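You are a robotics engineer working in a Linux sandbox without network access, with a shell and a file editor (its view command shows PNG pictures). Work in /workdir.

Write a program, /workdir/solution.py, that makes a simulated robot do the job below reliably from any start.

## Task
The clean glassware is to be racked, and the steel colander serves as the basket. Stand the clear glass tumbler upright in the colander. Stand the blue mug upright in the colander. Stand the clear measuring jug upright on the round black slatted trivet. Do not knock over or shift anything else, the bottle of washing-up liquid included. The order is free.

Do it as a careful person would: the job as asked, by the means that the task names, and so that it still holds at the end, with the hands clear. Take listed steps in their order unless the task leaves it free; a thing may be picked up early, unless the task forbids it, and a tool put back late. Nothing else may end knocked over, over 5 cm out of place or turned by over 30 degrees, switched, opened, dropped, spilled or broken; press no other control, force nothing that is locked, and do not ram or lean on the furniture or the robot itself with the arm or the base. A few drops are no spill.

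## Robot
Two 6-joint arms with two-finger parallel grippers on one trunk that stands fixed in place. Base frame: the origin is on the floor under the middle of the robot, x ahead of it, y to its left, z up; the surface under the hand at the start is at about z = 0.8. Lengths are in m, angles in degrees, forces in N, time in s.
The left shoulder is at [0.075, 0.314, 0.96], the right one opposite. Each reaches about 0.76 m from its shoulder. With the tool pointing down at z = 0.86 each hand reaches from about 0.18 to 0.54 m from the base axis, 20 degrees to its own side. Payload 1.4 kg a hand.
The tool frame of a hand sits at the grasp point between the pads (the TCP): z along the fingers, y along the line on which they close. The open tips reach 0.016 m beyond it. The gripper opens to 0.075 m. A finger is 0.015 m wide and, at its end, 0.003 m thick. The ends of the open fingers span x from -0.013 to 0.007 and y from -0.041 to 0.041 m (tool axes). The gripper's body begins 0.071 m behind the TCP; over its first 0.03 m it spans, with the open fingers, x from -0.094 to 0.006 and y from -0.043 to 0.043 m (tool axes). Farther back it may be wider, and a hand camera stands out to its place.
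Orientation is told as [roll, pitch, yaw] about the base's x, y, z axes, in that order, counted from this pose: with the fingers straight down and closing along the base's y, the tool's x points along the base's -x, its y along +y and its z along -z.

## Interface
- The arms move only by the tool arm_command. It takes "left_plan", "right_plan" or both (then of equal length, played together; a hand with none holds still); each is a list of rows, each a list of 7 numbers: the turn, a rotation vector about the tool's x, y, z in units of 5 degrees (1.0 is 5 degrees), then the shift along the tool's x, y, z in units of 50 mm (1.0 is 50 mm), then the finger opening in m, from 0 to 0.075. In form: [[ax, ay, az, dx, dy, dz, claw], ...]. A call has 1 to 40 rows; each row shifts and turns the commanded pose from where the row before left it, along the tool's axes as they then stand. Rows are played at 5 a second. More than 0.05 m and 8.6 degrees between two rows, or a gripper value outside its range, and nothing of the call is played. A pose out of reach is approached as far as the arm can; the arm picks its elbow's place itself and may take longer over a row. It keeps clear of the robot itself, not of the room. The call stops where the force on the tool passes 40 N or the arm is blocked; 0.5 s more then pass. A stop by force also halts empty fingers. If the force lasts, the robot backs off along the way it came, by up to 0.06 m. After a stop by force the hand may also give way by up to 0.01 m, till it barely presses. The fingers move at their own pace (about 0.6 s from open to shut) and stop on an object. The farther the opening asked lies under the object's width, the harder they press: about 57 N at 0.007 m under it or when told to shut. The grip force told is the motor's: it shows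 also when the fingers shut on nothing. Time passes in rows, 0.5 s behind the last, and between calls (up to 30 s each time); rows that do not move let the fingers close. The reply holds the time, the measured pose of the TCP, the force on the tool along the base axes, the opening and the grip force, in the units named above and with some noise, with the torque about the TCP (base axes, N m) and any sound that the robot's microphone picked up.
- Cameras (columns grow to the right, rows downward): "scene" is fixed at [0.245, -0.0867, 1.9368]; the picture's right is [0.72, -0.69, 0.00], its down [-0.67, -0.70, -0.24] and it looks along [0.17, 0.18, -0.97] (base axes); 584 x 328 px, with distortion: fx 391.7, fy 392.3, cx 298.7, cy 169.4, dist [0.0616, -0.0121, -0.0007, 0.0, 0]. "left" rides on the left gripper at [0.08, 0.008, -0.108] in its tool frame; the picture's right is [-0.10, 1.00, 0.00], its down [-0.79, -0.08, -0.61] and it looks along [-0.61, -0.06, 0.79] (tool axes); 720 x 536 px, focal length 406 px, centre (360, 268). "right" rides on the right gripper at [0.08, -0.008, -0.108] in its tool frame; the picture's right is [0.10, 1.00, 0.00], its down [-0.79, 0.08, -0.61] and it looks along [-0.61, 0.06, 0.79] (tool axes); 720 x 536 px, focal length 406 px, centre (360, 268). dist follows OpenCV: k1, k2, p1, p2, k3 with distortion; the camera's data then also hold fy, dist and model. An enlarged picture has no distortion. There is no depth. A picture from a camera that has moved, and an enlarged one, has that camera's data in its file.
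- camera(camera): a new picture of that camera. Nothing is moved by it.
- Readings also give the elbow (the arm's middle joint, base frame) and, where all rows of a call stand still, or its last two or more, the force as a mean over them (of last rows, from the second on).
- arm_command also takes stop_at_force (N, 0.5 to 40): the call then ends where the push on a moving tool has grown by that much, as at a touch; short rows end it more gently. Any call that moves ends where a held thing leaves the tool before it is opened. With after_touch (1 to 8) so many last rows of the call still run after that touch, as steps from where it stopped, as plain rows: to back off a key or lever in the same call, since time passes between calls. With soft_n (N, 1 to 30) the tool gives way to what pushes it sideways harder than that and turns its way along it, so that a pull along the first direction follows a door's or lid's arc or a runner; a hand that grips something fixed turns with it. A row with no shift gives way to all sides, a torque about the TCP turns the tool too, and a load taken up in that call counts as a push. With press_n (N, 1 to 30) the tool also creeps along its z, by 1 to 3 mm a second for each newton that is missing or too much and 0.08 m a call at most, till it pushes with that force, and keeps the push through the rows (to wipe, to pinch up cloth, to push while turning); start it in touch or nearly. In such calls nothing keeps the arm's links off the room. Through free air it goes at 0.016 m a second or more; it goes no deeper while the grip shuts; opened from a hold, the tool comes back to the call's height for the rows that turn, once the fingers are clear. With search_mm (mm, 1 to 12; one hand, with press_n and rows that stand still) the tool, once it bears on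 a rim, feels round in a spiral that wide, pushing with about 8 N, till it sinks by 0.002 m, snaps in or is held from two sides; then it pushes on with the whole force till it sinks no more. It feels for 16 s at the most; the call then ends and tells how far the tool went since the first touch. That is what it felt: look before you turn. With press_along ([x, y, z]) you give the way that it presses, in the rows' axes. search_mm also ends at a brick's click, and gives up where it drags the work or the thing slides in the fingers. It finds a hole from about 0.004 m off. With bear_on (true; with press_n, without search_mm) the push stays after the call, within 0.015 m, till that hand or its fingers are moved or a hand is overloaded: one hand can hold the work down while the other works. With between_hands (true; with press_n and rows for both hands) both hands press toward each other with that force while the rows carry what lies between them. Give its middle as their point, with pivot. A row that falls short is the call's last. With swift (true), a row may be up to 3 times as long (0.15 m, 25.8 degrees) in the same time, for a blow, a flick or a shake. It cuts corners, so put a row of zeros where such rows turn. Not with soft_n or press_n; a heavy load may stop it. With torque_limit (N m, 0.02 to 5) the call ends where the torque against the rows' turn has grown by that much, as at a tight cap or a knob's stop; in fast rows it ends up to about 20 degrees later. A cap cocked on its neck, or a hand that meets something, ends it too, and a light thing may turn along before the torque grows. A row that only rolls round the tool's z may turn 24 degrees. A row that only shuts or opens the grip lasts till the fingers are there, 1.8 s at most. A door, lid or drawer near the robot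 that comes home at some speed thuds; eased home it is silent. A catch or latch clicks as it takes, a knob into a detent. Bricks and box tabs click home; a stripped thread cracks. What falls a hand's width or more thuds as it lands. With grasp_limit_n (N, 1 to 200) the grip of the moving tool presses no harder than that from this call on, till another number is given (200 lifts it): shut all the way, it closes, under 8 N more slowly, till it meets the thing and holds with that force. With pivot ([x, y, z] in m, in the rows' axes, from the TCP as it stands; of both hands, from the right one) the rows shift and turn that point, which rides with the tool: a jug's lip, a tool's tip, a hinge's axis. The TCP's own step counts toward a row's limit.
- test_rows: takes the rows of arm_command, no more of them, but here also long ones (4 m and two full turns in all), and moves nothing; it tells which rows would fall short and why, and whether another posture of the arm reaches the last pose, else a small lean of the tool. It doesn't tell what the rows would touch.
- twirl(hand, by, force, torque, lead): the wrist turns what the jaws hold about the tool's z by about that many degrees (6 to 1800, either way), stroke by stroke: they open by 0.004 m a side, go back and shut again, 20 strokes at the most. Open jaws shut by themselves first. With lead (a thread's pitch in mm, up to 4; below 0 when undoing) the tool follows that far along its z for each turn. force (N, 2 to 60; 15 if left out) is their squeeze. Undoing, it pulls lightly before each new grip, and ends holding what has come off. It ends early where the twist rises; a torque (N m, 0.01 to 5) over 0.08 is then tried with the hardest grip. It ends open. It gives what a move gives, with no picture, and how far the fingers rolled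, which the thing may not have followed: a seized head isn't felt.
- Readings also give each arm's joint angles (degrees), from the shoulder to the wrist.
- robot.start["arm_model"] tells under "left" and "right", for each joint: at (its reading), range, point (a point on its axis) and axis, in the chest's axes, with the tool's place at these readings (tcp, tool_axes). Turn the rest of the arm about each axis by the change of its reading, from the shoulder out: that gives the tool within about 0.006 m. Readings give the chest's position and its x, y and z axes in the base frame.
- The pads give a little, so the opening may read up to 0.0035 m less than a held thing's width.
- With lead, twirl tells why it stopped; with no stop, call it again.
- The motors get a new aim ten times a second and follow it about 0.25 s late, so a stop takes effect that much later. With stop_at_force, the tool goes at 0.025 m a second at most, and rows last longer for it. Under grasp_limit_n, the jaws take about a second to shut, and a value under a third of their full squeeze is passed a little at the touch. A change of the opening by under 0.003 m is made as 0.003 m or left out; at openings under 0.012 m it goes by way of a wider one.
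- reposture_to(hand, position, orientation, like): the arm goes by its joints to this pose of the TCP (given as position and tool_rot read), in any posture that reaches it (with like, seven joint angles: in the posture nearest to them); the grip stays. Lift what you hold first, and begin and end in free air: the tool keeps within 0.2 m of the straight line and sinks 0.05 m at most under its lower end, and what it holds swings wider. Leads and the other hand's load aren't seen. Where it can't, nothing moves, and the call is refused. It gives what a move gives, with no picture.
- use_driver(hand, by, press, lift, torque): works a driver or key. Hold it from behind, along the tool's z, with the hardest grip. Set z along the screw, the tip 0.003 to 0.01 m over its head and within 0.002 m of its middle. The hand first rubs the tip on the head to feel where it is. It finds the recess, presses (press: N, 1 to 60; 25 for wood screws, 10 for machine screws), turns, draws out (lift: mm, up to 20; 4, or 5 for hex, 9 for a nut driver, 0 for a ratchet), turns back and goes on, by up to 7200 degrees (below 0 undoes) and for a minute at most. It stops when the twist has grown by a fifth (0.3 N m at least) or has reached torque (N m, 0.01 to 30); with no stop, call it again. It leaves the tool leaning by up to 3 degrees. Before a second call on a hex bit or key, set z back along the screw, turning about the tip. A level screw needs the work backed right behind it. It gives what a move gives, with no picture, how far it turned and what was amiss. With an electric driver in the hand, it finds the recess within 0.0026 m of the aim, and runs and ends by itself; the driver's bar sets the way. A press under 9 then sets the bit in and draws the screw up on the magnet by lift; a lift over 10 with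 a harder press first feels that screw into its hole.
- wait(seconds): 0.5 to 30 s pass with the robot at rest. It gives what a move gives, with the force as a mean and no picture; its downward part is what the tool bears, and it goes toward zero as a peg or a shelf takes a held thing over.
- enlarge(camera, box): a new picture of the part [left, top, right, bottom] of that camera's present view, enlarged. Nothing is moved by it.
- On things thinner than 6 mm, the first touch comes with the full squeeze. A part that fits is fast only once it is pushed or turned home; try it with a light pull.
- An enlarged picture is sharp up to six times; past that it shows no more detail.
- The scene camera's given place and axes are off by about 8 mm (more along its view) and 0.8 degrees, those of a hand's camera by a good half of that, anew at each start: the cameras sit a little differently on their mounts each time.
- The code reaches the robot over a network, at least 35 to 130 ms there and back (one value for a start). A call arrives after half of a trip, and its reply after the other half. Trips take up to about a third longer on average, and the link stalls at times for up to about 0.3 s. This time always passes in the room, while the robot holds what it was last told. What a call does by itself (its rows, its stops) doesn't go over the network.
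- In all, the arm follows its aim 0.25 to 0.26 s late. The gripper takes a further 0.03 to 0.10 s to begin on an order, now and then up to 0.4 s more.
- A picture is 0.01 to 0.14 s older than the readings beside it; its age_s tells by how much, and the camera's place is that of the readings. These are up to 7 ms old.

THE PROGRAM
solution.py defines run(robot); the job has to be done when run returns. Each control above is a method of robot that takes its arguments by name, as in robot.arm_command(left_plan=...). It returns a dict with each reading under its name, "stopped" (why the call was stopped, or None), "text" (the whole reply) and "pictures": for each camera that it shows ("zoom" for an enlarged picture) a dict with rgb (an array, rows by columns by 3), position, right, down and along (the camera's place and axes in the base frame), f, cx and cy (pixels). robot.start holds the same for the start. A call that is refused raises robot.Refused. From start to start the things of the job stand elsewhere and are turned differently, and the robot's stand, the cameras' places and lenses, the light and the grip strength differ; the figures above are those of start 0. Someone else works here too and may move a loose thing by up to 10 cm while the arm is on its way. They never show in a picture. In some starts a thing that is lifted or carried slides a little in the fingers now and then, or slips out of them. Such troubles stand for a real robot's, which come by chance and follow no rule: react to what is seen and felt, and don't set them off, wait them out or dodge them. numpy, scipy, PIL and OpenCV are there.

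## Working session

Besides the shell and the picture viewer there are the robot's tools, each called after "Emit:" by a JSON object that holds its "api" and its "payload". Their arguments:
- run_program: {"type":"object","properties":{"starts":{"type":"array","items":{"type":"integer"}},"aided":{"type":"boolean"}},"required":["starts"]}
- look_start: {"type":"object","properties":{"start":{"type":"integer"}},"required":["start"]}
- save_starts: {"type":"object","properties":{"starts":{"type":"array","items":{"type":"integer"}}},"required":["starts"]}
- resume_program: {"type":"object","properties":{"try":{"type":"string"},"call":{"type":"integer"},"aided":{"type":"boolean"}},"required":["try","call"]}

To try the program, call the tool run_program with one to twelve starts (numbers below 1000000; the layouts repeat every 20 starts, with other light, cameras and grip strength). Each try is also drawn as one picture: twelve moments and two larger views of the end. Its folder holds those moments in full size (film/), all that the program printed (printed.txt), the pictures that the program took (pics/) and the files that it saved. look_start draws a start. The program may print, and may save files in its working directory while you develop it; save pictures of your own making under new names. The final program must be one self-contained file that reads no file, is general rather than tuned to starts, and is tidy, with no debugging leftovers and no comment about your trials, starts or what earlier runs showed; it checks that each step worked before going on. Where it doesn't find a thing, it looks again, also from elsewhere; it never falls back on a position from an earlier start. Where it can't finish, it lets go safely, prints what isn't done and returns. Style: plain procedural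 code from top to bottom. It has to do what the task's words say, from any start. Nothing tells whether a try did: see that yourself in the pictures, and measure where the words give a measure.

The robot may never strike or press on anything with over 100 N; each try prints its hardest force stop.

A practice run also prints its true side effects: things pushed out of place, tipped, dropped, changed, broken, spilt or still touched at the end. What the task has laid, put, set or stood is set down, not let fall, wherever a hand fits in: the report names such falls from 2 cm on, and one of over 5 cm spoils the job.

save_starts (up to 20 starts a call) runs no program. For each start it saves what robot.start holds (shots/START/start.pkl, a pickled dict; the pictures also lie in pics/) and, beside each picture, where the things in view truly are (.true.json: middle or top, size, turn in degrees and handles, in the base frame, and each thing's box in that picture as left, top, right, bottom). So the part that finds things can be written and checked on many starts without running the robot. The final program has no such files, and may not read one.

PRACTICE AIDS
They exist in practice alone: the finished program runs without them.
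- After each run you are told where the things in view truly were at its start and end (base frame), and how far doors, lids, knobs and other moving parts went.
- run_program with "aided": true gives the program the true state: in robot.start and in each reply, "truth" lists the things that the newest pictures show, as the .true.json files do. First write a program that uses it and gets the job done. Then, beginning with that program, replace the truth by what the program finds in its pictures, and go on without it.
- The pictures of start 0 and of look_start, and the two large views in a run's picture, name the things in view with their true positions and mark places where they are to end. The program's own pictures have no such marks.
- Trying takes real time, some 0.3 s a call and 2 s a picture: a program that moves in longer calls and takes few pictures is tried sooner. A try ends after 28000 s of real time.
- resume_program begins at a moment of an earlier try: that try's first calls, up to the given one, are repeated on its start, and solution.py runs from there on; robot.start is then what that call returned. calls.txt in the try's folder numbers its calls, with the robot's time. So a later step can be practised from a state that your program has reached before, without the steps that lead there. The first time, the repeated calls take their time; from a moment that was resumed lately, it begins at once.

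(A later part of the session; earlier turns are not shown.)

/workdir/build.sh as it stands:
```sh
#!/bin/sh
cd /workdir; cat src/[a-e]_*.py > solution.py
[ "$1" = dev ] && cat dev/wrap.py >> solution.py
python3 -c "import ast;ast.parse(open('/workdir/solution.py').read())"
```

```bash
cd /workdir && cat src/e_job.py
```

```text
# ---------------------------------------------------------------- taking and setting down

def rim_grip(name, heading, side, tilt, thing):
    """The pose that pinches a vessel's wall, on the hand's left (side 1) or right (side -1).

    Heading and tilt count as if the vessel stood upright.
    """
    back, front = np.tan(np.radians([tilt, WEDGE - tilt]))
    depth = PINCH_SPAN[name] / (back + front)
    point = side * (RADIUS[name] - 0.004) * unit(heading + 90) + depth * ((back - front) / 2 * unit(heading) - UP)
    axes, frame = facing(heading, tilt), tipped_to(thing["axis"])
    return thing["place"] + frame @ (point - axes @ WEDGE_POINT), frame @ axes


def wall_is_free(name, thing, heading, side):
    """Whether a pinch keeps off the handle and the spout."""
    off = abs(wrap(heading + 90 * side - thing["yaw"]))
    return {"tumbler": True, "mug": off > 55, "jug": 40 < off < 130}[name]


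def handle_grip(place, heading, tilt):
    """The pose that holds the bar of a standing jug's handle from behind."""
    return place - 0.089 * unit(heading) - 0.06 * UP, facing(heading, tilt)


def body_grip(name, way, tilt, roll, cup):
    """The pose that holds a lying cup across its body with the fingertips. The way counts from that of its mouth."""
    axes = turn(roll * cup["axis"]) @ facing(bearing(cup["axis"]) + way, tilt)
    return middle(name, cup) - 0.008 * cup["axis"] + 0.006 * axes[:, 2] - axes @ FINGERTIP, axes


def note_hold(arm, thing):
    """Keep the held thing's place and axes in the tool's frame."""
    arm["hold"] = true_axes(arm).T @ (thing["place"] - arm["place"]), true_axes(arm).T @ frame_of(thing)


def close_on(robot, arm, name, thing, pose, part):
    """Move the open fingers in, shut them, and check that they hold something as wide as that part."""
    go(robot, arm, [pose], 0.012)
    lag = np.linalg.norm(arm["place"] - pose[0])
    if lag > 0.024:
        raise Setback("the fingers met something on their way in")
    if lag > 0.005:
        go(robot, arm, [made_up(arm, pose, 0.01)], 0.008)
    opening, squeeze = arm["opening"], SQUEEZE[name] * (1 if slant(thing["axis"]) < 45 else 2)
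    go(robot, arm, [], opening=0.0, grasp_limit_n=HANDLE_SQUEEZE if part == "handle" else squeeze)
    if not WIDTHS[part][0] < arm["width"] < WIDTHS[part][1]:
        go(robot, arm, [], opening=opening)
        go(robot, arm, [(pose[0] - 0.04 * pose[1][:, 2], pose[1])], 0.015)
        raise Setback("the fingers got no proper hold")
    arm["held"], arm["part"] = name, part
    note_hold(arm, thing)


def take(robot, arm, name, thing, grip, part="wall"):
    """Take a vessel at the pose grip(vessel), once two close looks agree on its place. Returns it as last seen."""
    planned, level = thing["place"], slant(thing["axis"]) < 0.01
    place, axes = grip(thing)
    arm["misses"].append(place)
    back = -axes[:, 2] if level or part == "body" else 0.45 * thing["axis"] - 0.7 * axes[:, 2]
    back = back * (0.03 + RADIUS[name])
    travel(robot, arm, (place + 1.6 * back, axes), opening=OPENINGS[part][0])
    thing = look_at(hand_view(robot, arm), arm, name, thing, level)
    for _ in range(4):
        before = thing["place"]
        if apart(before, planned) > 0.045:
            break
        place, axes = grip(thing)
        go(robot, arm, [(place + back, axes)], 0.025)
        thing = look_at(hand_view(robot, arm), arm, name, thing, level, (0.04, 0.04, 0.013))
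        if apart(thing["place"], before) < 0.006:
            close_on(robot, arm, name, thing, grip(thing), part)
            arm["misses"].clear()
            return thing
    raise Setback(f"the {name} has been moved")


def check_hold(robot, arm):
    """See how the held vessel sits in the fingers now. Returns how far it has slid down and swung.

    The hand's camera sees a vessel that is held by its wall. Of one held by its handle, the
    scene camera tells the swing.
    """
    name, (offset, frame), axes, hand = arm["held"], arm["hold"], true_axes(arm), arm["place"]
    if arm["width"] < 0.002:
        raise Setback(f"the {name} has slipped out")
    before = thing_at(hand + axes @ offset, axes @ frame)
    lower = dict(before, place=before["place"] - 0.018 * UP)
    if arm["part"] == "wall":
        guesses = [swung(lower, turn(swing * axes[:, 1]), hand) for swing in range(-18, 19, 6)]
        seen = sight(hand_view(robot, arm), arm, name, guesses, (0.017, 0.017, 0.029))
    else:
        guesses = [swung(lower, turn(swing * axes[:, 1]), hand) for swing in range(-12, 67, 4)]
        fit = match(scene_around(robot, middle(name, before), 0.15), name, guesses, (0.029, 0.029, 0.025), 2.0)
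        seen = swung(dict(before, score=fit["score"]), turn(np.degrees(np.cross(before["axis"], fit["axis"]))), hand)
    if seen["score"] < 0.35:
        return 0.0, 0.0
    note_hold(arm, seen)
    return offset @ frame[:, 2] - (seen["place"] - hand) @ seen["axis"], slant((axes @ frame).T @ seen["axis"])


def standing_on(arm, foot, axes, axis=UP):
    """The hand pose, near the given axes, that stands the held vessel on a spot."""
    offset, frame = arm["hold"]
    axes = tipped_to(axis) @ tipped_to(axes @ frame[:, 2]).T @ axes
    return foot + HEIGHT[arm["held"]] * axis - axes @ offset, axes


def handiest_stand(arm, foot, axes, spins, obstacles):
    """The best such pose among some spins about the vertical; if the hand needs it, the vessel leans a little."""
    plans = []
    for spin, lean in product(spins, (0, 8, 16, 24)):
        upright = standing_on(arm, foot, turn(spin * UP) @ axes)[1]
        pose = standing_on(arm, foot, upright, turn(lean * unit(bearing(upright[:, 2]) + 90)) @ UP)
        plans.append((awkwardness(arm, pose, obstacles) + 0.4 * abs(spin) + 4 * lean, spin, lean, pose))
    return min(plans)[3]


def set_down(robot, arm, pose, early=0.03):
    """Lower the held thing till it rests, no more than so early; the soft arm then stops following."""
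    above = pose[0] + np.clip(arm["aim"][0][2] - pose[0][2], early, early + 0.02) * UP, pose[1]
    go(robot, arm, [above], 0.015)
    aim, axes = made_up(arm, above, 0.008)
    heights = []
    for height in np.arange(above[0][2] - 0.01, pose[0][2] - 0.065, -0.008):
        go(robot, arm, [(at_height(aim, height), axes)], 0.009)
        heights.append(arm["place"][2])
        if len(heights) > 2 and heights[-3] - heights[-1] < 0.006 and heights[-1] > height + 0.006:
            if heights[-1] > pose[0][2] + early:
                raise Setback(f"the {arm['held']} came down on something too high")
            return
    raise Setback(f"the {arm['held']} found nothing to stand on")


def let_go(robot, arm, away=0.085 * UP):
    """Stop pressing, open, and draw the fingers away."""
    place, axes = arm["place"], true_axes(arm)
    go(robot, arm, [(place, axes)], 0.01)
    arm["held"] = None
    go(robot, arm, [], opening=OPENINGS[arm["part"]][1])
    go(robot, arm, [(place + away, axes)], 0.015)


def others_than(name, things):
    return {other: thing for other, thing in things.items() if other != name}


def free_spot(name, spot, others):
    """A place on the counter, at or beside the spot, that keeps a vessel off the other things."""
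    places = at_height(spot, COUNTER) + np.array([[0, 0, 0], [0, 0.05, 0], [0, -0.05, 0], [0, 0.1, 0], [0, 0.15, 0]])
    room = np.full(len(places), 0.03)
    for other, thing in others.items():
        room = np.minimum(room, apart(places, middle(other, thing)) - RADIUS[other] - RADIUS[name])
    return places[room.argmax()]


def stand_on_counter(robot, arm, spot, things):
    """Stand the held vessel on the counter at about the spot, however it sits in the fingers."""
    check_hold(robot, arm)
    others = others_than(arm["held"], things)
    foot = free_spot(arm["held"], spot, others)
    place, axes = handiest_stand(arm, foot, true_axes(arm), range(-180, 180, 10), others)
    travel(robot, arm, (place + 0.08 * UP, axes), 0.025)
    check_hold(robot, arm)
    place, axes = handiest_stand(arm, foot, axes, [0], others)
    set_down(robot, arm, (place, axes), 0.05)
    let_go(robot, arm, 0.06 * UP - 0.03 * axes[:, 2] if arm["part"] == "wall" else -0.07 * axes[:, 2])


def lay_handier(robot, arm, name, cup, others):
    """Draw a lying cup by its body to the free middle of the counter, turned so that the hand gets at its mouth."""
    centre, grips, plans = middle(name, cup), [], []
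    for way, tilt, roll in product((0, 180), range(0, 51, 10), range(-30, 31, 10)):
        grip = partial(body_grip, name, way, tilt, roll)
        # The fingers stay beside the cup, so no nearer to the stove than it is.
        if in_reach(arm, grip(cup)) and clearance(grip(cup), others_than("stove", others)) > -0.01:
            grips.append((awkwardness(arm, grip(cup), others) + 2 * np.hypot(tilt, roll), len(grips), way, grip))
    grips = [min(each for each in grips if each[2] == way) for way in {each[2] for each in grips}]
    for spin, aside in product(range(-180, 181, 15), np.linspace(-0.2, 0.2, 9)):
        shift = np.array([others["colander"]["place"][0] - centre[0], aside, 0])
        stages = [dict(cup, place=cup["place"] + done * shift) for done in np.linspace(0, 1, 4)]
        stages += [swung(stages[-1], turn(done * spin * UP), centre + shift) for done in (0.5, 1)]
        room = [min(beside(middle(name, stage), *other) for other in others.items()) for stage in stages]
        mouth = bearing(stages[-1]["axis"])
        place, axes = rim_grip(name, mouth, 1, 40, stages[-1])
        cost = min(200, max(awkwardness(arm, (place - back * axes[:, 2], axes), others) for back in (0, 0.1)))
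        cost += 5000 * max(0, min(room[0], 0.065) - min(room)) + 5000 * max(0, 0.07 - room[-1])
        cost += 200 * abs(aside) + abs(wrap(mouth - 120))
        for grip_cost, _, _, grip in grips:
            hardest = max(awkwardness(arm, grip(stage), others) for stage in stages[3:])
            plans.append((cost + 0.5 * (grip_cost + hardest), len(plans), grip, stages))
    if not plans:
        raise Setback(f"the {name} lies where the hand can't get at it")
    grip, stages = min(plans)[2:]
    take(robot, arm, name, cup, grip, "body")
    go(robot, arm, [(place + 0.025 * UP, axes) for place, axes in map(grip, stages)], 0.015)
    set_down(robot, arm, grip(stages[-1]))
    let_go(robot, arm)


def stand_up(robot, arm, name, spot, things):
    """Take a vessel that has tipped over by its wall and stand it on the counter, or else lay it handier for that."""
    thing, others = things[name], others_than(name, things)
    standing, plans = at_height(spot, COUNTER + HEIGHT[name]), []
    for heading, side, tilt in product(range(0, 360, 15), (1, -1), range(-20, 61, 10)):
        grip = partial(rim_grip, name, heading, side, tilt)
        place, axes = grip(thing)
        poses = (place + 0.006 * UP, axes), (place - 0.07 * axes[:, 2], axes)
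        clear = wall_is_free(name, thing, heading, side) and min(clearance(pose, others) for pose in poses) > 0.003
        if clear and in_reach(arm, (place, axes)):
            stood = [turn(spin * UP) @ tipped_to(thing["axis"]).T for spin in range(0, 360, 30)]
            cost = min(awkwardness(arm, (standing + by @ (place - thing["place"]), by @ axes), others) for by in stood)
            cost += max(awkwardness(arm, pose, others) for pose in poses)
            plans.append((cost + slant(-axes[:, 2]) + abs(tilt - WEDGE / 2), len(plans), grip))
    if plans:
        take(robot, arm, name, thing, min(plans)[2])
        go(robot, arm, [(at_height(arm["place"], TRAVEL_HEIGHT - 0.02), true_axes(arm))], 0.02)
        stand_on_counter(robot, arm, spot, things)
    elif name == "jug" or is_home(name, things):
        raise Setback(f"the {name} lies where the hand can't get at it")
    else:
        lay_handier(robot, arm, name, thing, others)


def clear_hand(robot, arm, spots, things):
    """Stand whatever is still held on the counter, at the last right where the hand is, and park the arm."""
    for last in (False, False, True, True):
        try:
            if arm["held"] and arm["width"] > 0.002 and arm["part"] != "body" and not last:
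                stand_on_counter(robot, arm, spots[arm["held"]], things)
            elif arm["held"] and arm["width"] > 0.002:
                low = at_height(arm["place"], COUNTER + 0.06)
                set_down(robot, arm, (low, true_axes(arm)), arm["place"][2] - low[2] + 0.01)
                let_go(robot, arm)
            arm["held"] = None
            park(robot, arm)
            return
        except (Setback, robot.Refused) as setback:
            print(f"{arm['hand']} hand: {setback}")
    raise Setback(f"the {arm['hand']} hand can't get clear")


# ---------------------------------------------------------------- the jug

def off_colander(place, room, things):
    """A place, moved out to at least that far from the colander's middle."""
    if "colander" not in things:
        return place
    colander = things["colander"]["place"]
    return place + max(0, room - apart(place, colander)) * unit(bearing(place - colander))


def turn_jug(robot, arm, goals, things):
    """Lift the jug a little by its wall and stand it as one of the goals asks: cost, shift and yaw."""
    jug, others, plans = things["jug"], others_than("jug", things), []
    for (cost, shift, yaw), twist, side, tilt in product(goals, range(-110, 111, 10), (1, -1), (12, 22, 32)):
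        heading, by = outward(arm, jug["place"]) + twist, wrap(yaw - jug["yaw"])
        if wall_is_free("jug", jug, heading, side) and abs(twist + by) < 111:
            stations = [(heading + done * by, jug["place"] + done * shift + 0.01 * UP) for done in (0, 0.5, 1)]
            poses = [rim_grip("jug", way, side, tilt, dict(jug, place=place)) for way, place in stations]
            cost = 0.6 * cost + max(awkwardness(arm, pose, others) for pose in poses) + 0.3 * tilt
            plans.append((cost, len(plans), heading, side, tilt, by, shift))
    if not plans:
        raise Setback("no grip turns the jug's handle toward the arm")
    heading, side, tilt, by, shift = min(plans)[2:]
    jug = take(robot, arm, "jug", jug, partial(rim_grip, "jug", heading, side, tilt))

    lifted = jug["place"] + JUG_LIFT * UP
    pivot = off_colander(lifted + shift, 0.28, others)
    stations = [(lifted, 0)] + [(pivot, done) for done in np.linspace(0, 1, int(abs(by) / 7) + 2)]
    stations += [(lifted + shift, 1), (jug["place"] + shift, 1)]
    way = [rim_grip("jug", heading + done * by, side, tilt, dict(jug, place=place)) for place, done in stations]
    go(robot, arm, way[:1], 0.015)
    go(robot, arm, way[1:-1])
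    check_hold(robot, arm)
    set_down(robot, arm, standing_on(arm, jug["place"] + shift - HEIGHT["jug"] * UP, way[-1][1]))
    let_go(robot, arm)


def jug_lane(robot, start, end, things):
    """Spots for the jug's foot: low between the colander and the peas, or over them unless there is seen to be room."""
    spots, kerbs = np.linspace(start, end, 13) + JUG_LIFT * UP, ("colander", "peas")
    if all(name in things and np.linalg.norm(moved_by(robot, name, things[name])) < 0.014 for name in kerbs):
        handles = things["colander"]["place"] + colander_handles()[:, 0] @ frame_of(things["colander"]).T
        rims = np.vstack([handles] + [things[name]["place"] + ring(RADIUS[name]) for name in kerbs])
        swerves = np.linspace(-0.07, 0.07, 71)
        choices = spots[1:-1, None] + swerves[:, None] * unit(bearing(end - start) + 90)
        room = apart(choices[:, :, None], rims).min(2) - (RADIUS["jug"] + FOOT_RADIUS["jug"]) / 2
        best = np.arange(len(choices)), (np.minimum(room, 0.025) - 0.1 * abs(swerves)).argmax(1)
        if room[best].min() > 0.005 and abs(np.diff(swerves[best[1]], prepend=0, append=0)).max() < 0.04:
            return np.vstack([spots[0], choices[best], spots[-1]])
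    return np.array([at_height(spot, COUNTER + HEIGHT["colander"] + 0.035) for spot in spots])


def carry_jug(robot, arm, spots, goal, tilt, others):
    """Carry the jug's foot along the spots, level, while the hand comes round to the goal heading."""
    begin, plans = bearing(true_axes(arm)[:, 2]), []
    for hurry in (1, 1.5, 2.5, 5):
        headings = begin + wrap(goal - begin) * np.minimum(np.linspace(0, hurry, len(spots)), 1)
        way = [(spot, facing(heading, tilt)) for spot, heading in zip(spots, headings)]
        plans.append((sum(awkwardness(arm, standing_on(arm, *stage), others) for stage in way), hurry, way))
    way = min(plans)[2]
    for leg in (way[:6], way[6:]):
        if check_hold(robot, arm)[1] > 28:
            raise Setback("the jug has swung in the fingers")
        go(robot, arm, [standing_on(arm, *stage) for stage in leg], 0.02)


def rack_jug(robot, arm, spot, things):
    """Carry the jug to the trivet by its handle. Returns False if it had to be turned for that instead."""
    jug, trivet, others = things["jug"], things["trivet"], others_than("jug", things)
    racked = trivet["place"] + (HEIGHT["jug"] + 0.01) * UP
    _, heading, tilt = min((awkwardness(arm, handle_grip(racked, heading, tilt), others) + 2 * tilt, heading, tilt)
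                           for heading in outward(arm, racked) + np.arange(-10, 36, 5) for tilt in range(40, 62, 3))
    goals, to_spot = [], at_height(spot - jug["place"], 0)
    for part, askew in product((0, 0.5, 1) if np.linalg.norm(to_spot) > 0.02 else (0,), range(-15, 61, 15)):
        place = jug["place"] + part * to_spot
        way = outward(arm, place) + askew
        goals.append((awkwardness(arm, handle_grip(place, way, tilt), others), part * to_spot, way + 180))
    handiest = min(goal[0] for goal in goals)
    if awkwardness(arm, handle_grip(jug["place"], jug["yaw"] + 180, tilt), others) > max(85, handiest + 35):
        turn_jug(robot, arm, goals, things)
        return False

    above = jug["place"] + 0.09 * unit(jug["yaw"]) + 0.075 * UP
    travel(robot, arm, (above, facing(jug["yaw"] + 180, 20)), opening=OPENINGS["handle"][0])
    seen = look_at(hand_view(robot, arm), arm, "jug", jug)
    place, axes = handle_grip(seen["place"], seen["yaw"] + 180, tilt)
    back = 0.03 * unit(seen["yaw"])
    go(robot, arm, [(place + back + 0.08 * UP, axes), (place + back + 0.03 * UP, axes)])
    foot = trivet["place"] - 0.008 * unit(heading)  # the arm springs forward as the trivet takes the weight
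    lane = jug_lane(robot, jug["place"] - HEIGHT["jug"] * UP, foot, things)
    if moved_by(robot, "jug", jug).any():
        raise Setback("the jug has been moved")
    close_on(robot, arm, "jug", seen, (place, axes), "handle")
    go(robot, arm, [(place + JUG_LIFT * UP, axes)], 0.015)

    # The hand's and the scene camera's views of the jug differ about as their views of the other things do.
    offset = seen["place"] - jug["place"]
    carry_jug(robot, arm, lane + offset, heading, tilt, others)
    foot = foot + offset + moved_by(robot, "trivet", trivet)
    check_hold(robot, arm)
    set_down(robot, arm, handiest_stand(arm, foot, facing(heading, tilt), [0], others), 0.05)
    let_go(robot, arm, 0.08 * UP - 0.04 * unit(heading))
    return True


# ---------------------------------------------------------------- the mug and the tumbler

def handle_in_way(yaw, free_side):
    """A cost for a mug's handle that points at the tumbler's spot or at the colander's near wall."""
    return 3 * max(0, abs(abs(wrap(yaw - free_side)) - 105) - 20)


def leaves_room(name, things):
    """Whether a cup stands far enough aside in the colander for the other one, with its handle out of the way."""
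    cup, colander = middle(name, things[name]), things["colander"]["place"]
    handle_aside = name != "mug" or abs(wrap(things[name]["yaw"] - bearing(colander - cup))) > 45
    return apart(cup, colander) > 0.012 and handle_aside


def drop_risk(pinched_side, cup, colander):
    """A cost for the side of a pinch. What slips falls that way: best along the free counter, not over its edge."""
    safest = bearing([colander["place"][0] - cup["place"][0], 0.4])
    return 0.9 * abs(wrap(pinched_side - safest)) + 90 * max(0, unit(safest + 15)[0] - unit(pinched_side)[0])


def rack_cup(robot, arm, name, things):
    """Stand the mug or the tumbler in the colander.

    Its flat floor takes only one of them: the first goes to the floor's edge, and the second
    close beside it, where the bowl's slope and the first one hold it upright.
    """
    thing, others, skew = things[name], others_than(name, things), arm["skew"]
    floor = things["colander"]["place"] - COLANDER_DEPTH * UP
    partner, out = PARTNER[name], outward(arm, floor)
    second, stands = is_home(partner, things), []
    for free_side in out + np.array([135] if second else [135, 115, 155, 95]):
        foot, axis = floor - (0.03 if is_home(name, things) else 0.024) * unit(free_side), UP
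        if second:
            neighbour = middle(partner, things[partner])
            free_side = bearing(floor + 0.004 * unit(free_side) - neighbour)
            foot = neighbour + 0.08 * unit(free_side)
            raised = max(0, apart(foot, floor) - 0.025)
            foot = at_height(foot, floor[2] + raised)
            if raised > 0.01:  # the slope will push the foot toward the neighbour
                axis = turn(3 * unit(free_side - 90)) @ UP
        stands.append((foot, axis, free_side))

    plans = []
    for (foot, axis, free_side), side, tilt in product(stands, (1, -1), (20, 24, 29, 35)):
        standing = {"place": foot + HEIGHT[name] * UP, "axis": UP}
        picks = [(awkwardness(arm, rim_grip(name, heading, side, tilt, thing), others)
                  + drop_risk(heading + 90 * side, thing, things["colander"]), heading)
                 for heading in outward(arm, thing["place"]) + np.arange(-80, 81, 10)
                 if wall_is_free(name, thing, heading, side)]
        puts = [(awkwardness(arm, rim_grip(name, heading, side, tilt, standing), {}), heading)
                for heading in out + np.arange(-90, 91, 10)
                if not second or abs(wrap(heading + 90 * side - free_side)) < 80]
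        for (pick_cost, pick), (put_cost, put) in product(picks, puts):
            in_way = handle_in_way(thing["yaw"] + put - pick, free_side) if name == "mug" else 0
            cost = pick_cost + 2 * put_cost + in_way + 4 * tilt + 0.3 * abs(wrap(free_side - out - 135))
            plans.append((cost, len(plans), foot, axis, side, tilt, pick, put))
    foot, axis, side, tilt, pick, put = min(plans)[2:]

    take(robot, arm, name, thing, partial(rim_grip, name, pick, side, tilt))
    over_rim = floor[2] + COLANDER_DEPTH + 0.055
    go(robot, arm, [(at_height(arm["place"], over_rim + 0.065), true_axes(arm))], 0.02)
    if check_hold(robot, arm)[0] > 0.022:
        raise Setback(f"the {name} has slid to the fingertips")
    arm["skew"] = skew
    go(robot, arm, [standing_on(arm, at_height(foot, over_rim), facing(put, tilt))], 0.025)
    shift = moved_by(robot, "colander", things["colander"])
    foot = foot + shift
    go(robot, arm, [standing_on(arm, at_height(foot, over_rim - 0.02), facing(put, tilt), axis)], 0.02)
    check_hold(robot, arm)
    if second:
        expected = dict(things[partner], place=things[partner]["place"] + shift)
        seen = sight(hand_view(robot, arm), arm, partner, [expected], (0.017, 0.017, 0.017))
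        if seen["score"] > 0.6 and np.linalg.norm(seen["place"] - expected["place"]) < 0.02:
            foot = foot + seen["place"] - expected["place"]
    set_down(robot, arm, standing_on(arm, foot, facing(put, tilt), axis))
    let_go(robot, arm)


# ---------------------------------------------------------------- the job

def is_racked(name, things):
    return is_home(name, things) and slant(things[name]["axis"]) < UPRIGHT


def on_their_sides(things):
    """The vessels that lie on the counter."""
    return [name for name in things if slant(things[name]["axis"]) > 30 and not is_home(name, things)]


def arm_for(robot, arms, name, spots, things):
    """The arm that is nearer to a vessel and its way. The other one is parked."""
    between = (spots[name] + things[name]["place"] + things[HOME[name]]["place"]) / 3
    arm, idle = sorted(arms, key=lambda arm: apart(MOUNT[arm["hand"]], between))
    park(robot, idle)
    return arm


def look_at_tipped(robot, arm, name, things):
    """See from close by how a vessel lies that seems to have tipped over. A cup may have got near the stove."""
    if name != "jug":
        things.update(find_stove(robot, things["colander"]))
    view = view_from_above(robot, arm, middle(name, things[name]))
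    things[name] = look_at(view, arm, name, things[name], False, either_way=True)


def work_on(robot, arm, name, spots, things):
    """Take the next step with a vessel. Returns True if it was set down where it belongs."""
    if slant(things[name]["axis"]) > UPRIGHT:
        stand_up(robot, arm, name, spots[name], things)
        return False
    if name == "jug":
        return rack_jug(robot, arm, spots[name], things)
    if is_racked(PARTNER[name], things) and not leaves_room(PARTNER[name], things) and not is_home(name, things):
        rack_cup(robot, arm, PARTNER[name], things)
        return False
    rack_cup(robot, arm, name, things)
    return True


def next_vessel(robot, arms, spots, things, tries, placed):
    """A vessel that isn't racked yet and has tries left, of which it uses up one.

    One that lies on the counter comes last, when there is the most room around it.
    """
    for name in sorted(HOME, key=lambda name: name in on_their_sides(things)):
        if tries[name] >= TRIES or placed[name] and is_racked(name, things):
            continue
        tries[name] += 1
        if name in things and HOME[name] in things and slant(things[name]["axis"]) > UPRIGHT:
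            look_at_tipped(robot, arm_for(robot, arms, name, spots, things), name, things)
        if not (placed[name] and is_racked(name, things)):
            return name
    return None


def run(robot):
    arms = [new_arm(robot, hand) for hand in MOUNT]
    tries, placed = dict.fromkeys(HOME, 0), dict.fromkeys(HOME, False)
    things, spots, first = {}, {}, {}
    try:
        for _ in range(3 * TRIES):
            for arm in arms:
                clear_hand(robot, arm, spots, things)
            things = survey(robot, first)
            try:
                for name in ("colander", "trivet", *HOME):
                    if name not in things and tries.get(name, 0) < TRIES:
                        search_by_hand(robot, arms, name, things, first)
                for name in HOME:
                    if name in things and HOME[name] in things:
                        spots.setdefault(name, middle(name, things[name]))
                    else:
                        tries[name] += TRIES // 2 + 1
                jug_is_due = not placed["jug"] and tries["jug"] < TRIES and "jug" not in on_their_sides(things)
                if "colander" in things and not jug_is_due:
                    look_into_colander(robot, arms[0], things)
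                name = next_vessel(robot, arms, spots, things, tries, placed)
                if not name:
                    break
                if name in things and HOME[name] in things:
                    placed[name] = False
                    placed[name] = work_on(robot, arm_for(robot, arms, name, spots, things), name, spots, things)
            except (Setback, robot.Refused) as setback:
                print(f"Setback: {setback}")
        for arm in arms:
            clear_hand(robot, arm, spots, things)
    except (Setback, robot.Refused) as setback:
        print(f"Giving up: {setback}")
    for name, home in HOME.items():
        if not is_racked(name, things):
            print(f"Not done: the {name} is not seen standing at the {home}.")
```

```bash
cd /workdir && ./build.sh && python3 -c "import ast;ast.parse(open('solution.py').read())" && grep -n "open(\|pickle\|truth" solution.py; awk 'length>120' solution.py | wc -l; cp -r src /tmp/src_v6
```

```text
0
```

Emit:
{"api": "run_program", "payload": {"starts": [161,162,163,164,165,166,167,168,169,170], "aided": false}}

```text
start 161: the program ran to its end; ended at 290 s after 197 calls; force stops 0; side effects: none; picture: runs/038_start161/film.png
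truly, at the start (base frame, m): tumbler middle [0.425, 0.37, 0.846], turned 112.0 degrees; colander middle [0.404, 0.14, 0.862], turned -2.0 degrees; mug middle [0.3, 0.445, 0.847], turned 107.0 degrees; measuring jug middle [0.392, -0.195, 0.872], turned -58.0 degrees; trivet middle [0.684, -0.025, 0.809], turned 1.0 degrees; washing-up liquid middle [0.728, 0.157, 0.912], turned -178.0 degrees; cup of peas middle [0.58, -0.19, 0.838], turned -90.0 degrees; cup of sweetcorn middle [0.705, -0.235, 0.838], turned -90.0 degrees; top counter unit drawer middle [0.51, 0.655, 0.684], slid to 0.0 (shut 0.0, open 0.475); right burner knob middle [0.589, 0.482, 0.851], turned to 0.0 degrees (shut 0.0, open 160.0); left burner knob middle [0.589, 0.85, 0.851], turned to 0.0 degrees (shut 0.0, open 160.0); second counter unit drawer middle [0.51, 0.655, 0.562], slid to 0.0 (shut 0.0, open 0.475); pot lid middle [0.915, -0.18, 0.824], turned -90.0 degrees
truly, at the end (base frame, m): tumbler middle [0.396, 0.187, 0.894], turned 76.0 degrees; colander middle [0.404, 0.14, 0.862], turned -2.0 degrees; mug middle [0.429, 0.12, 0.871], turned 19.0 degrees; measuring jug middle [0.679, -0.022, 0.89], turned -151.0 degrees; trivet middle [0.684, -0.025, 0.809], turned 1.0 degrees; washing-up liquid middle [0.728, 0.157, 0.912], turned -178.0 degrees
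truly, parts that move: top counter unit drawer slides from 0 (shut) to 475 (open) mm: 0 at the start, 0 to 0 on the way, 0 at the end; right burner knob turns from 0 (shut) to 160 (open) degrees: 0 at the start, 0 to 0 on the way, 0 at the end; left burner knob turns from 0 (shut) to 160 (open) degrees: 0 at the start, 0 to 0 on the way, 0 at the end; second counter unit drawer slides from 0 (shut) to 475 (open) mm: 0 at the start, 0 to 0 on the way, 0 at the end; dial turns from 0 (shut) to 355 (open) degrees: 0 at the start, 0 to 0 on the way, 0 at the end
Setback: the jug has been moved
Setback: the mug has been moved

start 162: the program ran to its end; ended at 242 s after 167 calls; force stops 0; side effects: none; picture: runs/038_start162/film.png
truly, at the start (base frame, m): tumbler middle [0.468, 0.367, 0.846], turned 149.0 degrees; colander middle [0.5, 0.0, 0.862], turned -90.0 degrees; mug middle [0.478, 0.231, 0.847], turned 84.0 degrees; measuring jug middle [0.462, -0.268, 0.872], turned 89.0 degrees; trivet middle [0.72, -0.13, 0.809], turned -90.0 degrees; washing-up liquid middle [0.888, 0.032, 0.912], turned 56.0 degrees; top counter unit drawer middle [0.56, 0.555, 0.684], slid to 0.0 (shut 0.0, open 0.475); cup of peas middle [0.63, -0.29, 0.838], turned -90.0 degrees; right burner knob middle [0.639, 0.382, 0.851], turned to 0.0 degrees (shut 0.0, open 160.0); left burner knob middle [0.639, 0.75, 0.851], turned to 0.0 degrees (shut 0.0, open 160.0); second counter unit drawer middle [0.56, 0.555, 0.562], slid to 0.0 (shut 0.0, open 0.475)
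truly, at the end (base frame, m): tumbler middle [0.496, 0.047, 0.894], turned 106.0 degrees; colander middle [0.5, 0.0, 0.862], turned -90.0 degrees; mug middle [0.52, -0.029, 0.871], turned -3.0 degrees; measuring jug middle [0.711, -0.125, 0.89], turned -170.0 degrees; trivet middle [0.72, -0.13, 0.809], turned -90.0 degrees; washing-up liquid middle [0.888, 0.032, 0.912], turned 56.0 degrees
truly, parts that move: top counter unit drawer slides from 0 (shut) to 475 (open) mm: 0 at the start, 0 to 0 on the way, 0 at the end; right burner knob turns from 0 (shut) to 160 (open) degrees: 0 at the start, 0 to 0 on the way, 0 at the end; left burner knob turns from 0 (shut) to 160 (open) degrees: 0 at the start, 0 to 0 on the way, 0 at the end; second counter unit drawer slides from 0 (shut) to 475 (open) mm: 0 at the start, 0 to 0 on the way, 0 at the end; dial turns from 0 (shut) to 355 (open) degrees: 0 at the start, 0 to 0 on the way, 0 at the end

start 163: the program ran to its end; ended at 302 s after 182 calls; force stops 0; side effects: none; picture: runs/038_start163/film.png
truly, at the start (base frame, m): tumbler middle [0.526, 0.263, 0.846], turned 116.0 degrees; colander middle [0.452, -0.033, 0.862], turned -4.0 degrees; mug middle [0.374, 0.289, 0.847], turned -161.0 degrees; measuring jug middle [0.429, -0.3, 0.872], turned -78.0 degrees; trivet middle [0.754, -0.093, 0.809], turned -92.0 degrees; washing-up liquid middle [0.827, 0.048, 0.912], turned -166.0 degrees; cup of peas middle [0.63, -0.29, 0.838], turned -90.0 degrees; cup of sweetcorn middle [0.755, -0.335, 0.838], turned -90.0 degrees; right burner knob middle [0.639, 0.382, 0.851], turned to 0.0 degrees (shut 0.0, open 160.0); top counter unit drawer middle [0.56, 0.555, 0.684], slid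 to 0.0 (shut 0.0, open 0.475)
truly, at the end (base frame, m): tumbler middle [0.463, 0.017, 0.894], turned 72.0 degrees; colander middle [0.452, -0.03, 0.862], turned -4.0 degrees; mug middle [0.432, -0.045, 0.871], turned 140.0 degrees; measuring jug middle [0.743, -0.097, 0.89], turned -160.0 degrees; trivet middle [0.754, -0.093, 0.809], turned -92.0 degrees; washing-up liquid middle [0.827, 0.048, 0.912], turned -166.0 degrees
truly, parts that move: right burner knob turns from 0 (shut) to 160 (open) degrees: 0 at the start, 0 to 0 on the way, 0 at the end; top counter unit drawer slides from 0 (shut) to 475 (open) mm: 0 at the start, 0 to 0 on the way, 0 at the end; dial turns from 0 (shut) to 355 (open) degrees: 0 at the start, 0 to 0 on the way, 0 at the end
Setback: the jug isn't where it was seen before

start 164: the program ran to its end; ended at 273 s after 184 calls; force stops 0; side effects: none; picture: runs/038_start164/film.png
truly, at the start (base frame, m): tumbler middle [0.459, 0.442, 0.846], turned -178.0 degrees; colander middle [0.55, 0.1, 0.862], turned -90.0 degrees; mug middle [0.417, 0.322, 0.847], turned 21.0 degrees; measuring jug middle [0.479, -0.206, 0.872], turned 108.0 degrees; trivet middle [0.77, -0.03, 0.809], turned -90.0 degrees; washing-up liquid middle [0.791, 0.124, 0.912], turned 160.0 degrees; cup of peas middle [0.68, -0.19, 0.838], turned -90.0 degrees; top counter unit drawer middle [0.61, 0.655, 0.684], slid to 0.0 (shut 0.0, open 0.475); right burner knob middle [0.689, 0.482, 0.851], turned to 0.0 degrees (shut 0.0, open 160.0)
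truly, at the end (base frame, m): tumbler middle [0.536, 0.143, 0.892], turned 160.0 degrees; colander middle [0.55, 0.1, 0.862], turned -90.0 degrees; mug middle [0.578, 0.072, 0.871], turned -3.0 degrees; measuring jug middle [0.767, -0.025, 0.89], turned -156.0 degrees; trivet middle [0.77, -0.03, 0.809], turned -90.0 degrees; washing-up liquid middle [0.791, 0.124, 0.912], turned 160.0 degrees
truly, parts that move: top counter unit drawer slides from 0 (shut) to 475 (open) mm: 0 at the start, 0 to 0 on the way, 0 at the end; right burner knob turns from 0 (shut) to 160 (open) degrees: 0 at the start, 0 to 0 on the way, 0 at the end; dial turns from 0 (shut) to 355 (open) degrees: 0 at the start, 0 to 0 on the way, 0 at the end; left burner knob turns from 0 (shut) to 160 (open) degrees: 0 at the start, 0 to 0 on the way, 0 at the end
Setback: the fingers got no proper hold

start 165: the program ran to its end; ended at 247 s after 166 calls; force stops 0; side effects: none; picture: runs/038_start165/film.png
truly, at the start (base frame, m): tumbler middle [0.521, 0.272, 0.846], turned 168.0 degrees; colander middle [0.486, 0.048, 0.862], turned 171.0 degrees; mug middle [0.412, 0.432, 0.847], turned 152.0 degrees; measuring jug middle [0.48, -0.272, 0.872], turned -65.0 degrees; trivet middle [0.77, -0.08, 0.809], turned -90.0 degrees; washing-up liquid middle [0.932, 0.057, 0.912], turned 107.0 degrees; top counter unit drawer middle [0.61, 0.605, 0.684], slid to 0.0 (shut 0.0, open 0.475); cup of peas middle [0.68, -0.24, 0.838], turned -90.0 degrees; right burner knob middle [0.689, 0.432, 0.851], turned to 0.0 degrees (shut 0.0, open 160.0); second counter unit drawer middle [0.61, 0.605, 0.562], slid to 0.0 (shut 0.0, open 0.475)
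truly, at the end (base frame, m): tumbler middle [0.515, 0.085, 0.894], turned 133.0 degrees; colander middle [0.486, 0.048, 0.862], turned 171.0 degrees; mug middle [0.463, 0.039, 0.871], turned 122.0 degrees; measuring jug middle [0.771, -0.08, 0.89], turned -163.0 degrees; trivet middle [0.77, -0.08, 0.809], turned -90.0 degrees; washing-up liquid middle [0.932, 0.057, 0.912], turned 107.0 degrees
truly, parts that move: top counter unit drawer slides from 0 (shut) to 475 (open) mm: 0 at the start, 0 to 0 on the way, 0 at the end; right burner knob turns from 0 (shut) to 160 (open) degrees: 0 at the start, 0 to 0 on the way, 0 at the end; second counter unit drawer slides from 0 (shut) to 475 (open) mm: 0 at the start, 0 to 0 on the way, 0 at the end; dial turns from 0 (shut) to 355 (open) degrees: 0 at the start, 0 to 0 on the way, 0 at the end; left burner knob turns from 0 (shut) to 160 (open) degrees: 0 at the start, 0 to 0 on the way, 0 at the end

start 166: the program ran to its end; ended at 306 s after 201 calls; force stops 0; side effects: none; picture: runs/038_start166/film.png
truly, at the start (base frame, m): tumbler middle [0.611, 0.256, 0.846], turned -135.0 degrees; colander middle [0.486, 0.033, 0.862], turned 2.0 degrees; mug middle [0.413, 0.262, 0.847], turned -22.0 degrees; measuring jug middle [0.519, -0.273, 0.872], turned 112.0 degrees; trivet middle [0.751, -0.13, 0.809], turned -177.0 degrees; washing-up liquid middle [0.807, 0.046, 0.912], turned 19.0 degrees; cup of peas middle [0.68, -0.29, 0.838], turned -90.0 degrees; right burner knob middle [0.689, 0.382, 0.851], turned to 0.0 degrees (shut 0.0, open 160.0); top counter unit drawer middle [0.61, 0.555, 0.684], slid to 0.0 (shut 0.0, open 0.475)
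truly, at the end (base frame, m): tumbler middle [0.507, 0.073, 0.892], turned 174.0 degrees; colander middle [0.486, 0.033, 0.862], turned 2.0 degrees; mug middle [0.479, -0.008, 0.871], turned -62.0 degrees; measuring jug middle [0.74, -0.133, 0.89], turned -169.0 degrees; trivet middle [0.751, -0.13, 0.809], turned -177.0 degrees; washing-up liquid middle [0.807, 0.046, 0.912], turned 19.0 degrees
truly, parts that move: right burner knob turns from 0 (shut) to 160 (open) degrees: 0 at the start, 0 to 0 on the way, 0 at the end; top counter unit drawer slides from 0 (shut) to 475 (open) mm: 0 at the start, 0 to 0 on the way, 0 at the end; dial turns from 0 (shut) to 355 (open) degrees: 0 at the start, 0 to 0 on the way, 0 at the end
Setback: stopped in row 6 (left hand): the held thing left the tool; the commanded pose is now the measured one
Setback: stopped in row 7 (left hand): the held thing left the tool; the commanded pose is now the measured one

start 167: the program ran to its end; ended at 206 s after 138 calls; force stops 0; side effects: none; picture: runs/038_start167/film.png
truly, at the start (base frame, m): tumbler middle [0.511, 0.447, 0.846], turned 116.0 degrees; colander middle [0.5, 0.1, 0.862], turned -90.0 degrees; mug middle [0.352, 0.395, 0.847], turned -105.0 degrees; measuring jug middle [0.457, -0.158, 0.872], turned 166.0 degrees; trivet middle [0.72, -0.03, 0.809], turned -90.0 degrees; washing-up liquid middle [0.874, 0.139, 0.912], turned -166.0 degrees; cup of peas middle [0.63, -0.19, 0.838], turned -90.0 degrees; top counter unit drawer middle [0.56, 0.655, 0.684], slid to 0.0 (shut 0.0, open 0.475); cup of sweetcorn middle [0.755, -0.235, 0.838], turned -90.0 degrees; right burner knob middle [0.639, 0.482, 0.851], turned to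 0.0 degrees (shut 0.0, open 160.0); second counter unit drawer middle [0.56, 0.655, 0.562], slid to 0.0 (shut 0.0, open 0.475)
truly, at the end (base frame, m): tumbler middle [0.494, 0.147, 0.895], turned 88.0 degrees; colander middle [0.5, 0.1, 0.862], turned -90.0 degrees; mug middle [0.496, 0.06, 0.871], turned -128.0 degrees; measuring jug middle [0.712, -0.03, 0.89], turned -156.0 degrees; trivet middle [0.72, -0.03, 0.809], turned -90.0 degrees; washing-up liquid middle [0.874, 0.139, 0.912], turned -166.0 degrees
truly, parts that move: top counter unit drawer slides from 0 (shut) to 475 (open) mm: 0 at the start, 0 to 0 on the way, 0 at the end; right burner knob turns from 0 (shut) to 160 (open) degrees: 0 at the start, 0 to 0 on the way, 0 at the end; second counter unit drawer slides from 0 (shut) to 475 (open) mm: 0 at the start, 0 to 0 on the way, 0 at the end; dial turns from 0 (shut) to 355 (open) degrees: 0 at the start, 0 to 0 on the way, 0 at the end; left burner knob turns from 0 (shut) to 160 (open) degrees: 0 at the start, 0 to 0 on the way, 0 at the end

start 168: the program ran to its end; ended at 270 s after 165 calls; force stops 0; side effects: none; picture: runs/038_start168/film.png
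truly, at the start (base frame, m): tumbler middle [0.562, 0.305, 0.846], turned -68.0 degrees; colander middle [0.5, 0.05, 0.862], turned -90.0 degrees; mug middle [0.409, 0.312, 0.847], turned 81.0 degrees; measuring jug middle [0.457, -0.27, 0.872], turned -44.0 degrees; trivet middle [0.72, -0.08, 0.809], turned -90.0 degrees; washing-up liquid middle [0.772, 0.073, 0.912], turned 163.0 degrees; cup of peas middle [0.63, -0.24, 0.838], turned -90.0 degrees; top counter unit drawer middle [0.56, 0.605, 0.684], slid to 0.0 (shut 0.0, open 0.475); right burner knob middle [0.639, 0.432, 0.851], turned to 0.0 degrees (shut 0.0, open 160.0); cup of sweetcorn middle [0.755, -0.285, 0.838], turned -90.0 degrees; second counter unit drawer middle [0.56, 0.605, 0.562], slid to 0.0 (shut 0.0, open 0.475); left burner knob middle [0.639, 0.8, 0.851], turned to 0.0 degrees (shut 0.0, open 160.0)
truly, at the end (base frame, m): tumbler middle [0.486, 0.089, 0.891], turned -109.0 degrees; colander middle [0.501, 0.047, 0.862], turned -90.0 degrees; mug middle [0.529, 0.018, 0.872], turned -5.0 degrees; measuring jug middle [0.709, -0.08, 0.89], turned -161.0 degrees; trivet middle [0.72, -0.08, 0.809], turned -90.0 degrees; washing-up liquid middle [0.772, 0.073, 0.912], turned 163.0 degrees
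truly, parts that move: top counter unit drawer slides from 0 (shut) to 475 (open) mm: 0 at the start, 0 to 0 on the way, 0 at the end; right burner knob turns from 0 (shut) to 160 (open) degrees: 0 at the start, 0 to 0 on the way, 0 at the end; second counter unit drawer slides from 0 (shut) to 475 (open) mm: 0 at the start, 0 to 0 on the way, 0 at the end; left burner knob turns from 0 (shut) to 160 (open) degrees: 0 at the start, 0 to 0 on the way, 0 at the end; dial turns from 0 (shut) to 355 (open) degrees: 0 at the start, 0 to 0 on the way, 0 at the end

start 169: the program ran to its end; ended at 300 s after 165 calls; force stops 0; side effects: none; picture: runs/038_start169/film.png
truly, at the start (base frame, m): tumbler middle [0.472, 0.282, 0.846], turned -98.0 degrees; colander middle [0.5, 0.05, 0.862], turned -90.0 degrees; mug middle [0.45, 0.411, 0.847], turned 65.0 degrees; measuring jug middle [0.416, -0.221, 0.872], turned -30.0 degrees; trivet middle [0.725, -0.058, 0.809], turned -93.0 degrees; washing-up liquid middle [0.817, 0.107, 0.912], turned 107.0 degrees; cup of peas middle [0.63, -0.24, 0.838], turned -90.0 degrees; top counter unit drawer middle [0.56, 0.605, 0.684], slid to 0.0 (shut 0.0, open 0.475); right burner knob middle [0.639, 0.432, 0.851], turned to 0.0 degrees (shut 0.0, open 160.0); cup of sweetcorn middle [0.755, -0.285, 0.838], turned -90.0 degrees; left burner knob middle [0.639, 0.8, 0.851], turned to 0.0 degrees (shut 0.0, open 160.0); second counter unit drawer middle [0.56, 0.605, 0.562], slid to 0.0 (shut 0.0, open 0.475)
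truly, at the end (base frame, m): tumbler middle [0.489, 0.095, 0.893], turned -133.0 degrees; colander middle [0.5, 0.05, 0.862], turned -90.0 degrees; mug middle [0.524, 0.02, 0.871], turned -6.0 degrees; measuring jug middle [0.723, -0.071, 0.89], turned -150.0 degrees; trivet middle [0.725, -0.058, 0.809], turned -93.0 degrees; washing-up liquid middle [0.817, 0.107, 0.912], turned 107.0 degrees
truly, parts that move: top counter unit drawer slides from 0 (shut) to 475 (open) mm: 0 at the start, 0 to 0 on the way, 0 at the end; right burner knob turns from 0 (shut) to 160 (open) degrees: 0 at the start, 0 to 0 on the way, 0 at the end; left burner knob turns from 0 (shut) to 160 (open) degrees: 0 at the start, 0 to 0 on the way, 0 at the end; second counter unit drawer slides from 0 (shut) to 475 (open) mm: 0 at the start, 0 to 0 on the way, 0 at the end; dial turns from 0 (shut) to 355 (open) degrees: 0 at the start, 0 to 0 on the way, 0 at the end

start 170: the program ran to its end; ended at 284 s after 179 calls; force stops 0; side effects: trivet was pushed out of place; picture: runs/038_start170/film.png
truly, at the start (base frame, m): tumbler middle [0.56, 0.225, 0.846], turned -42.0 degrees; colander middle [0.491, 0.018, 0.862], turned 7.0 degrees; mug middle [0.435, 0.349, 0.847], turned -9.0 degrees; measuring jug middle [0.475, -0.277, 0.872], turned 146.0 degrees; trivet middle [0.77, -0.13, 0.809], turned -90.0 degrees; washing-up liquid middle [0.842, 0.028, 0.912], turned 145.0 degrees; cup of peas middle [0.68, -0.29, 0.838], turned -90.0 degrees; top counter unit drawer middle [0.61, 0.555, 0.684], slid to 0.0 (shut 0.0, open 0.475)
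truly, at the end (base frame, m): tumbler middle [0.493, 0.065, 0.893], turned -75.0 degrees; colander middle [0.491, 0.018, 0.862], turned 7.0 degrees; mug middle [0.498, -0.022, 0.871], turned -44.0 degrees; measuring jug middle [0.815, -0.109, 0.89], turned -166.0 degrees; trivet middle [0.821, -0.115, 0.809], turned -90.0 degrees; washing-up liquid middle [0.842, 0.028, 0.912], turned 145.0 degrees
truly, parts that move: top counter unit drawer slides from 0 (shut) to 475 (open) mm: 0 at the start, 0 to 0 on the way, 0 at the end; dial turns from 0 (shut) to 355 (open) degrees: 0 at the start, 0 to 0 on the way, 0 at the end; right burner knob turns from 0 (shut) to 160 (open) degrees: 0 at the start, 0 to 0 on the way, 0 at the end
Setback: the jug has been moved
```

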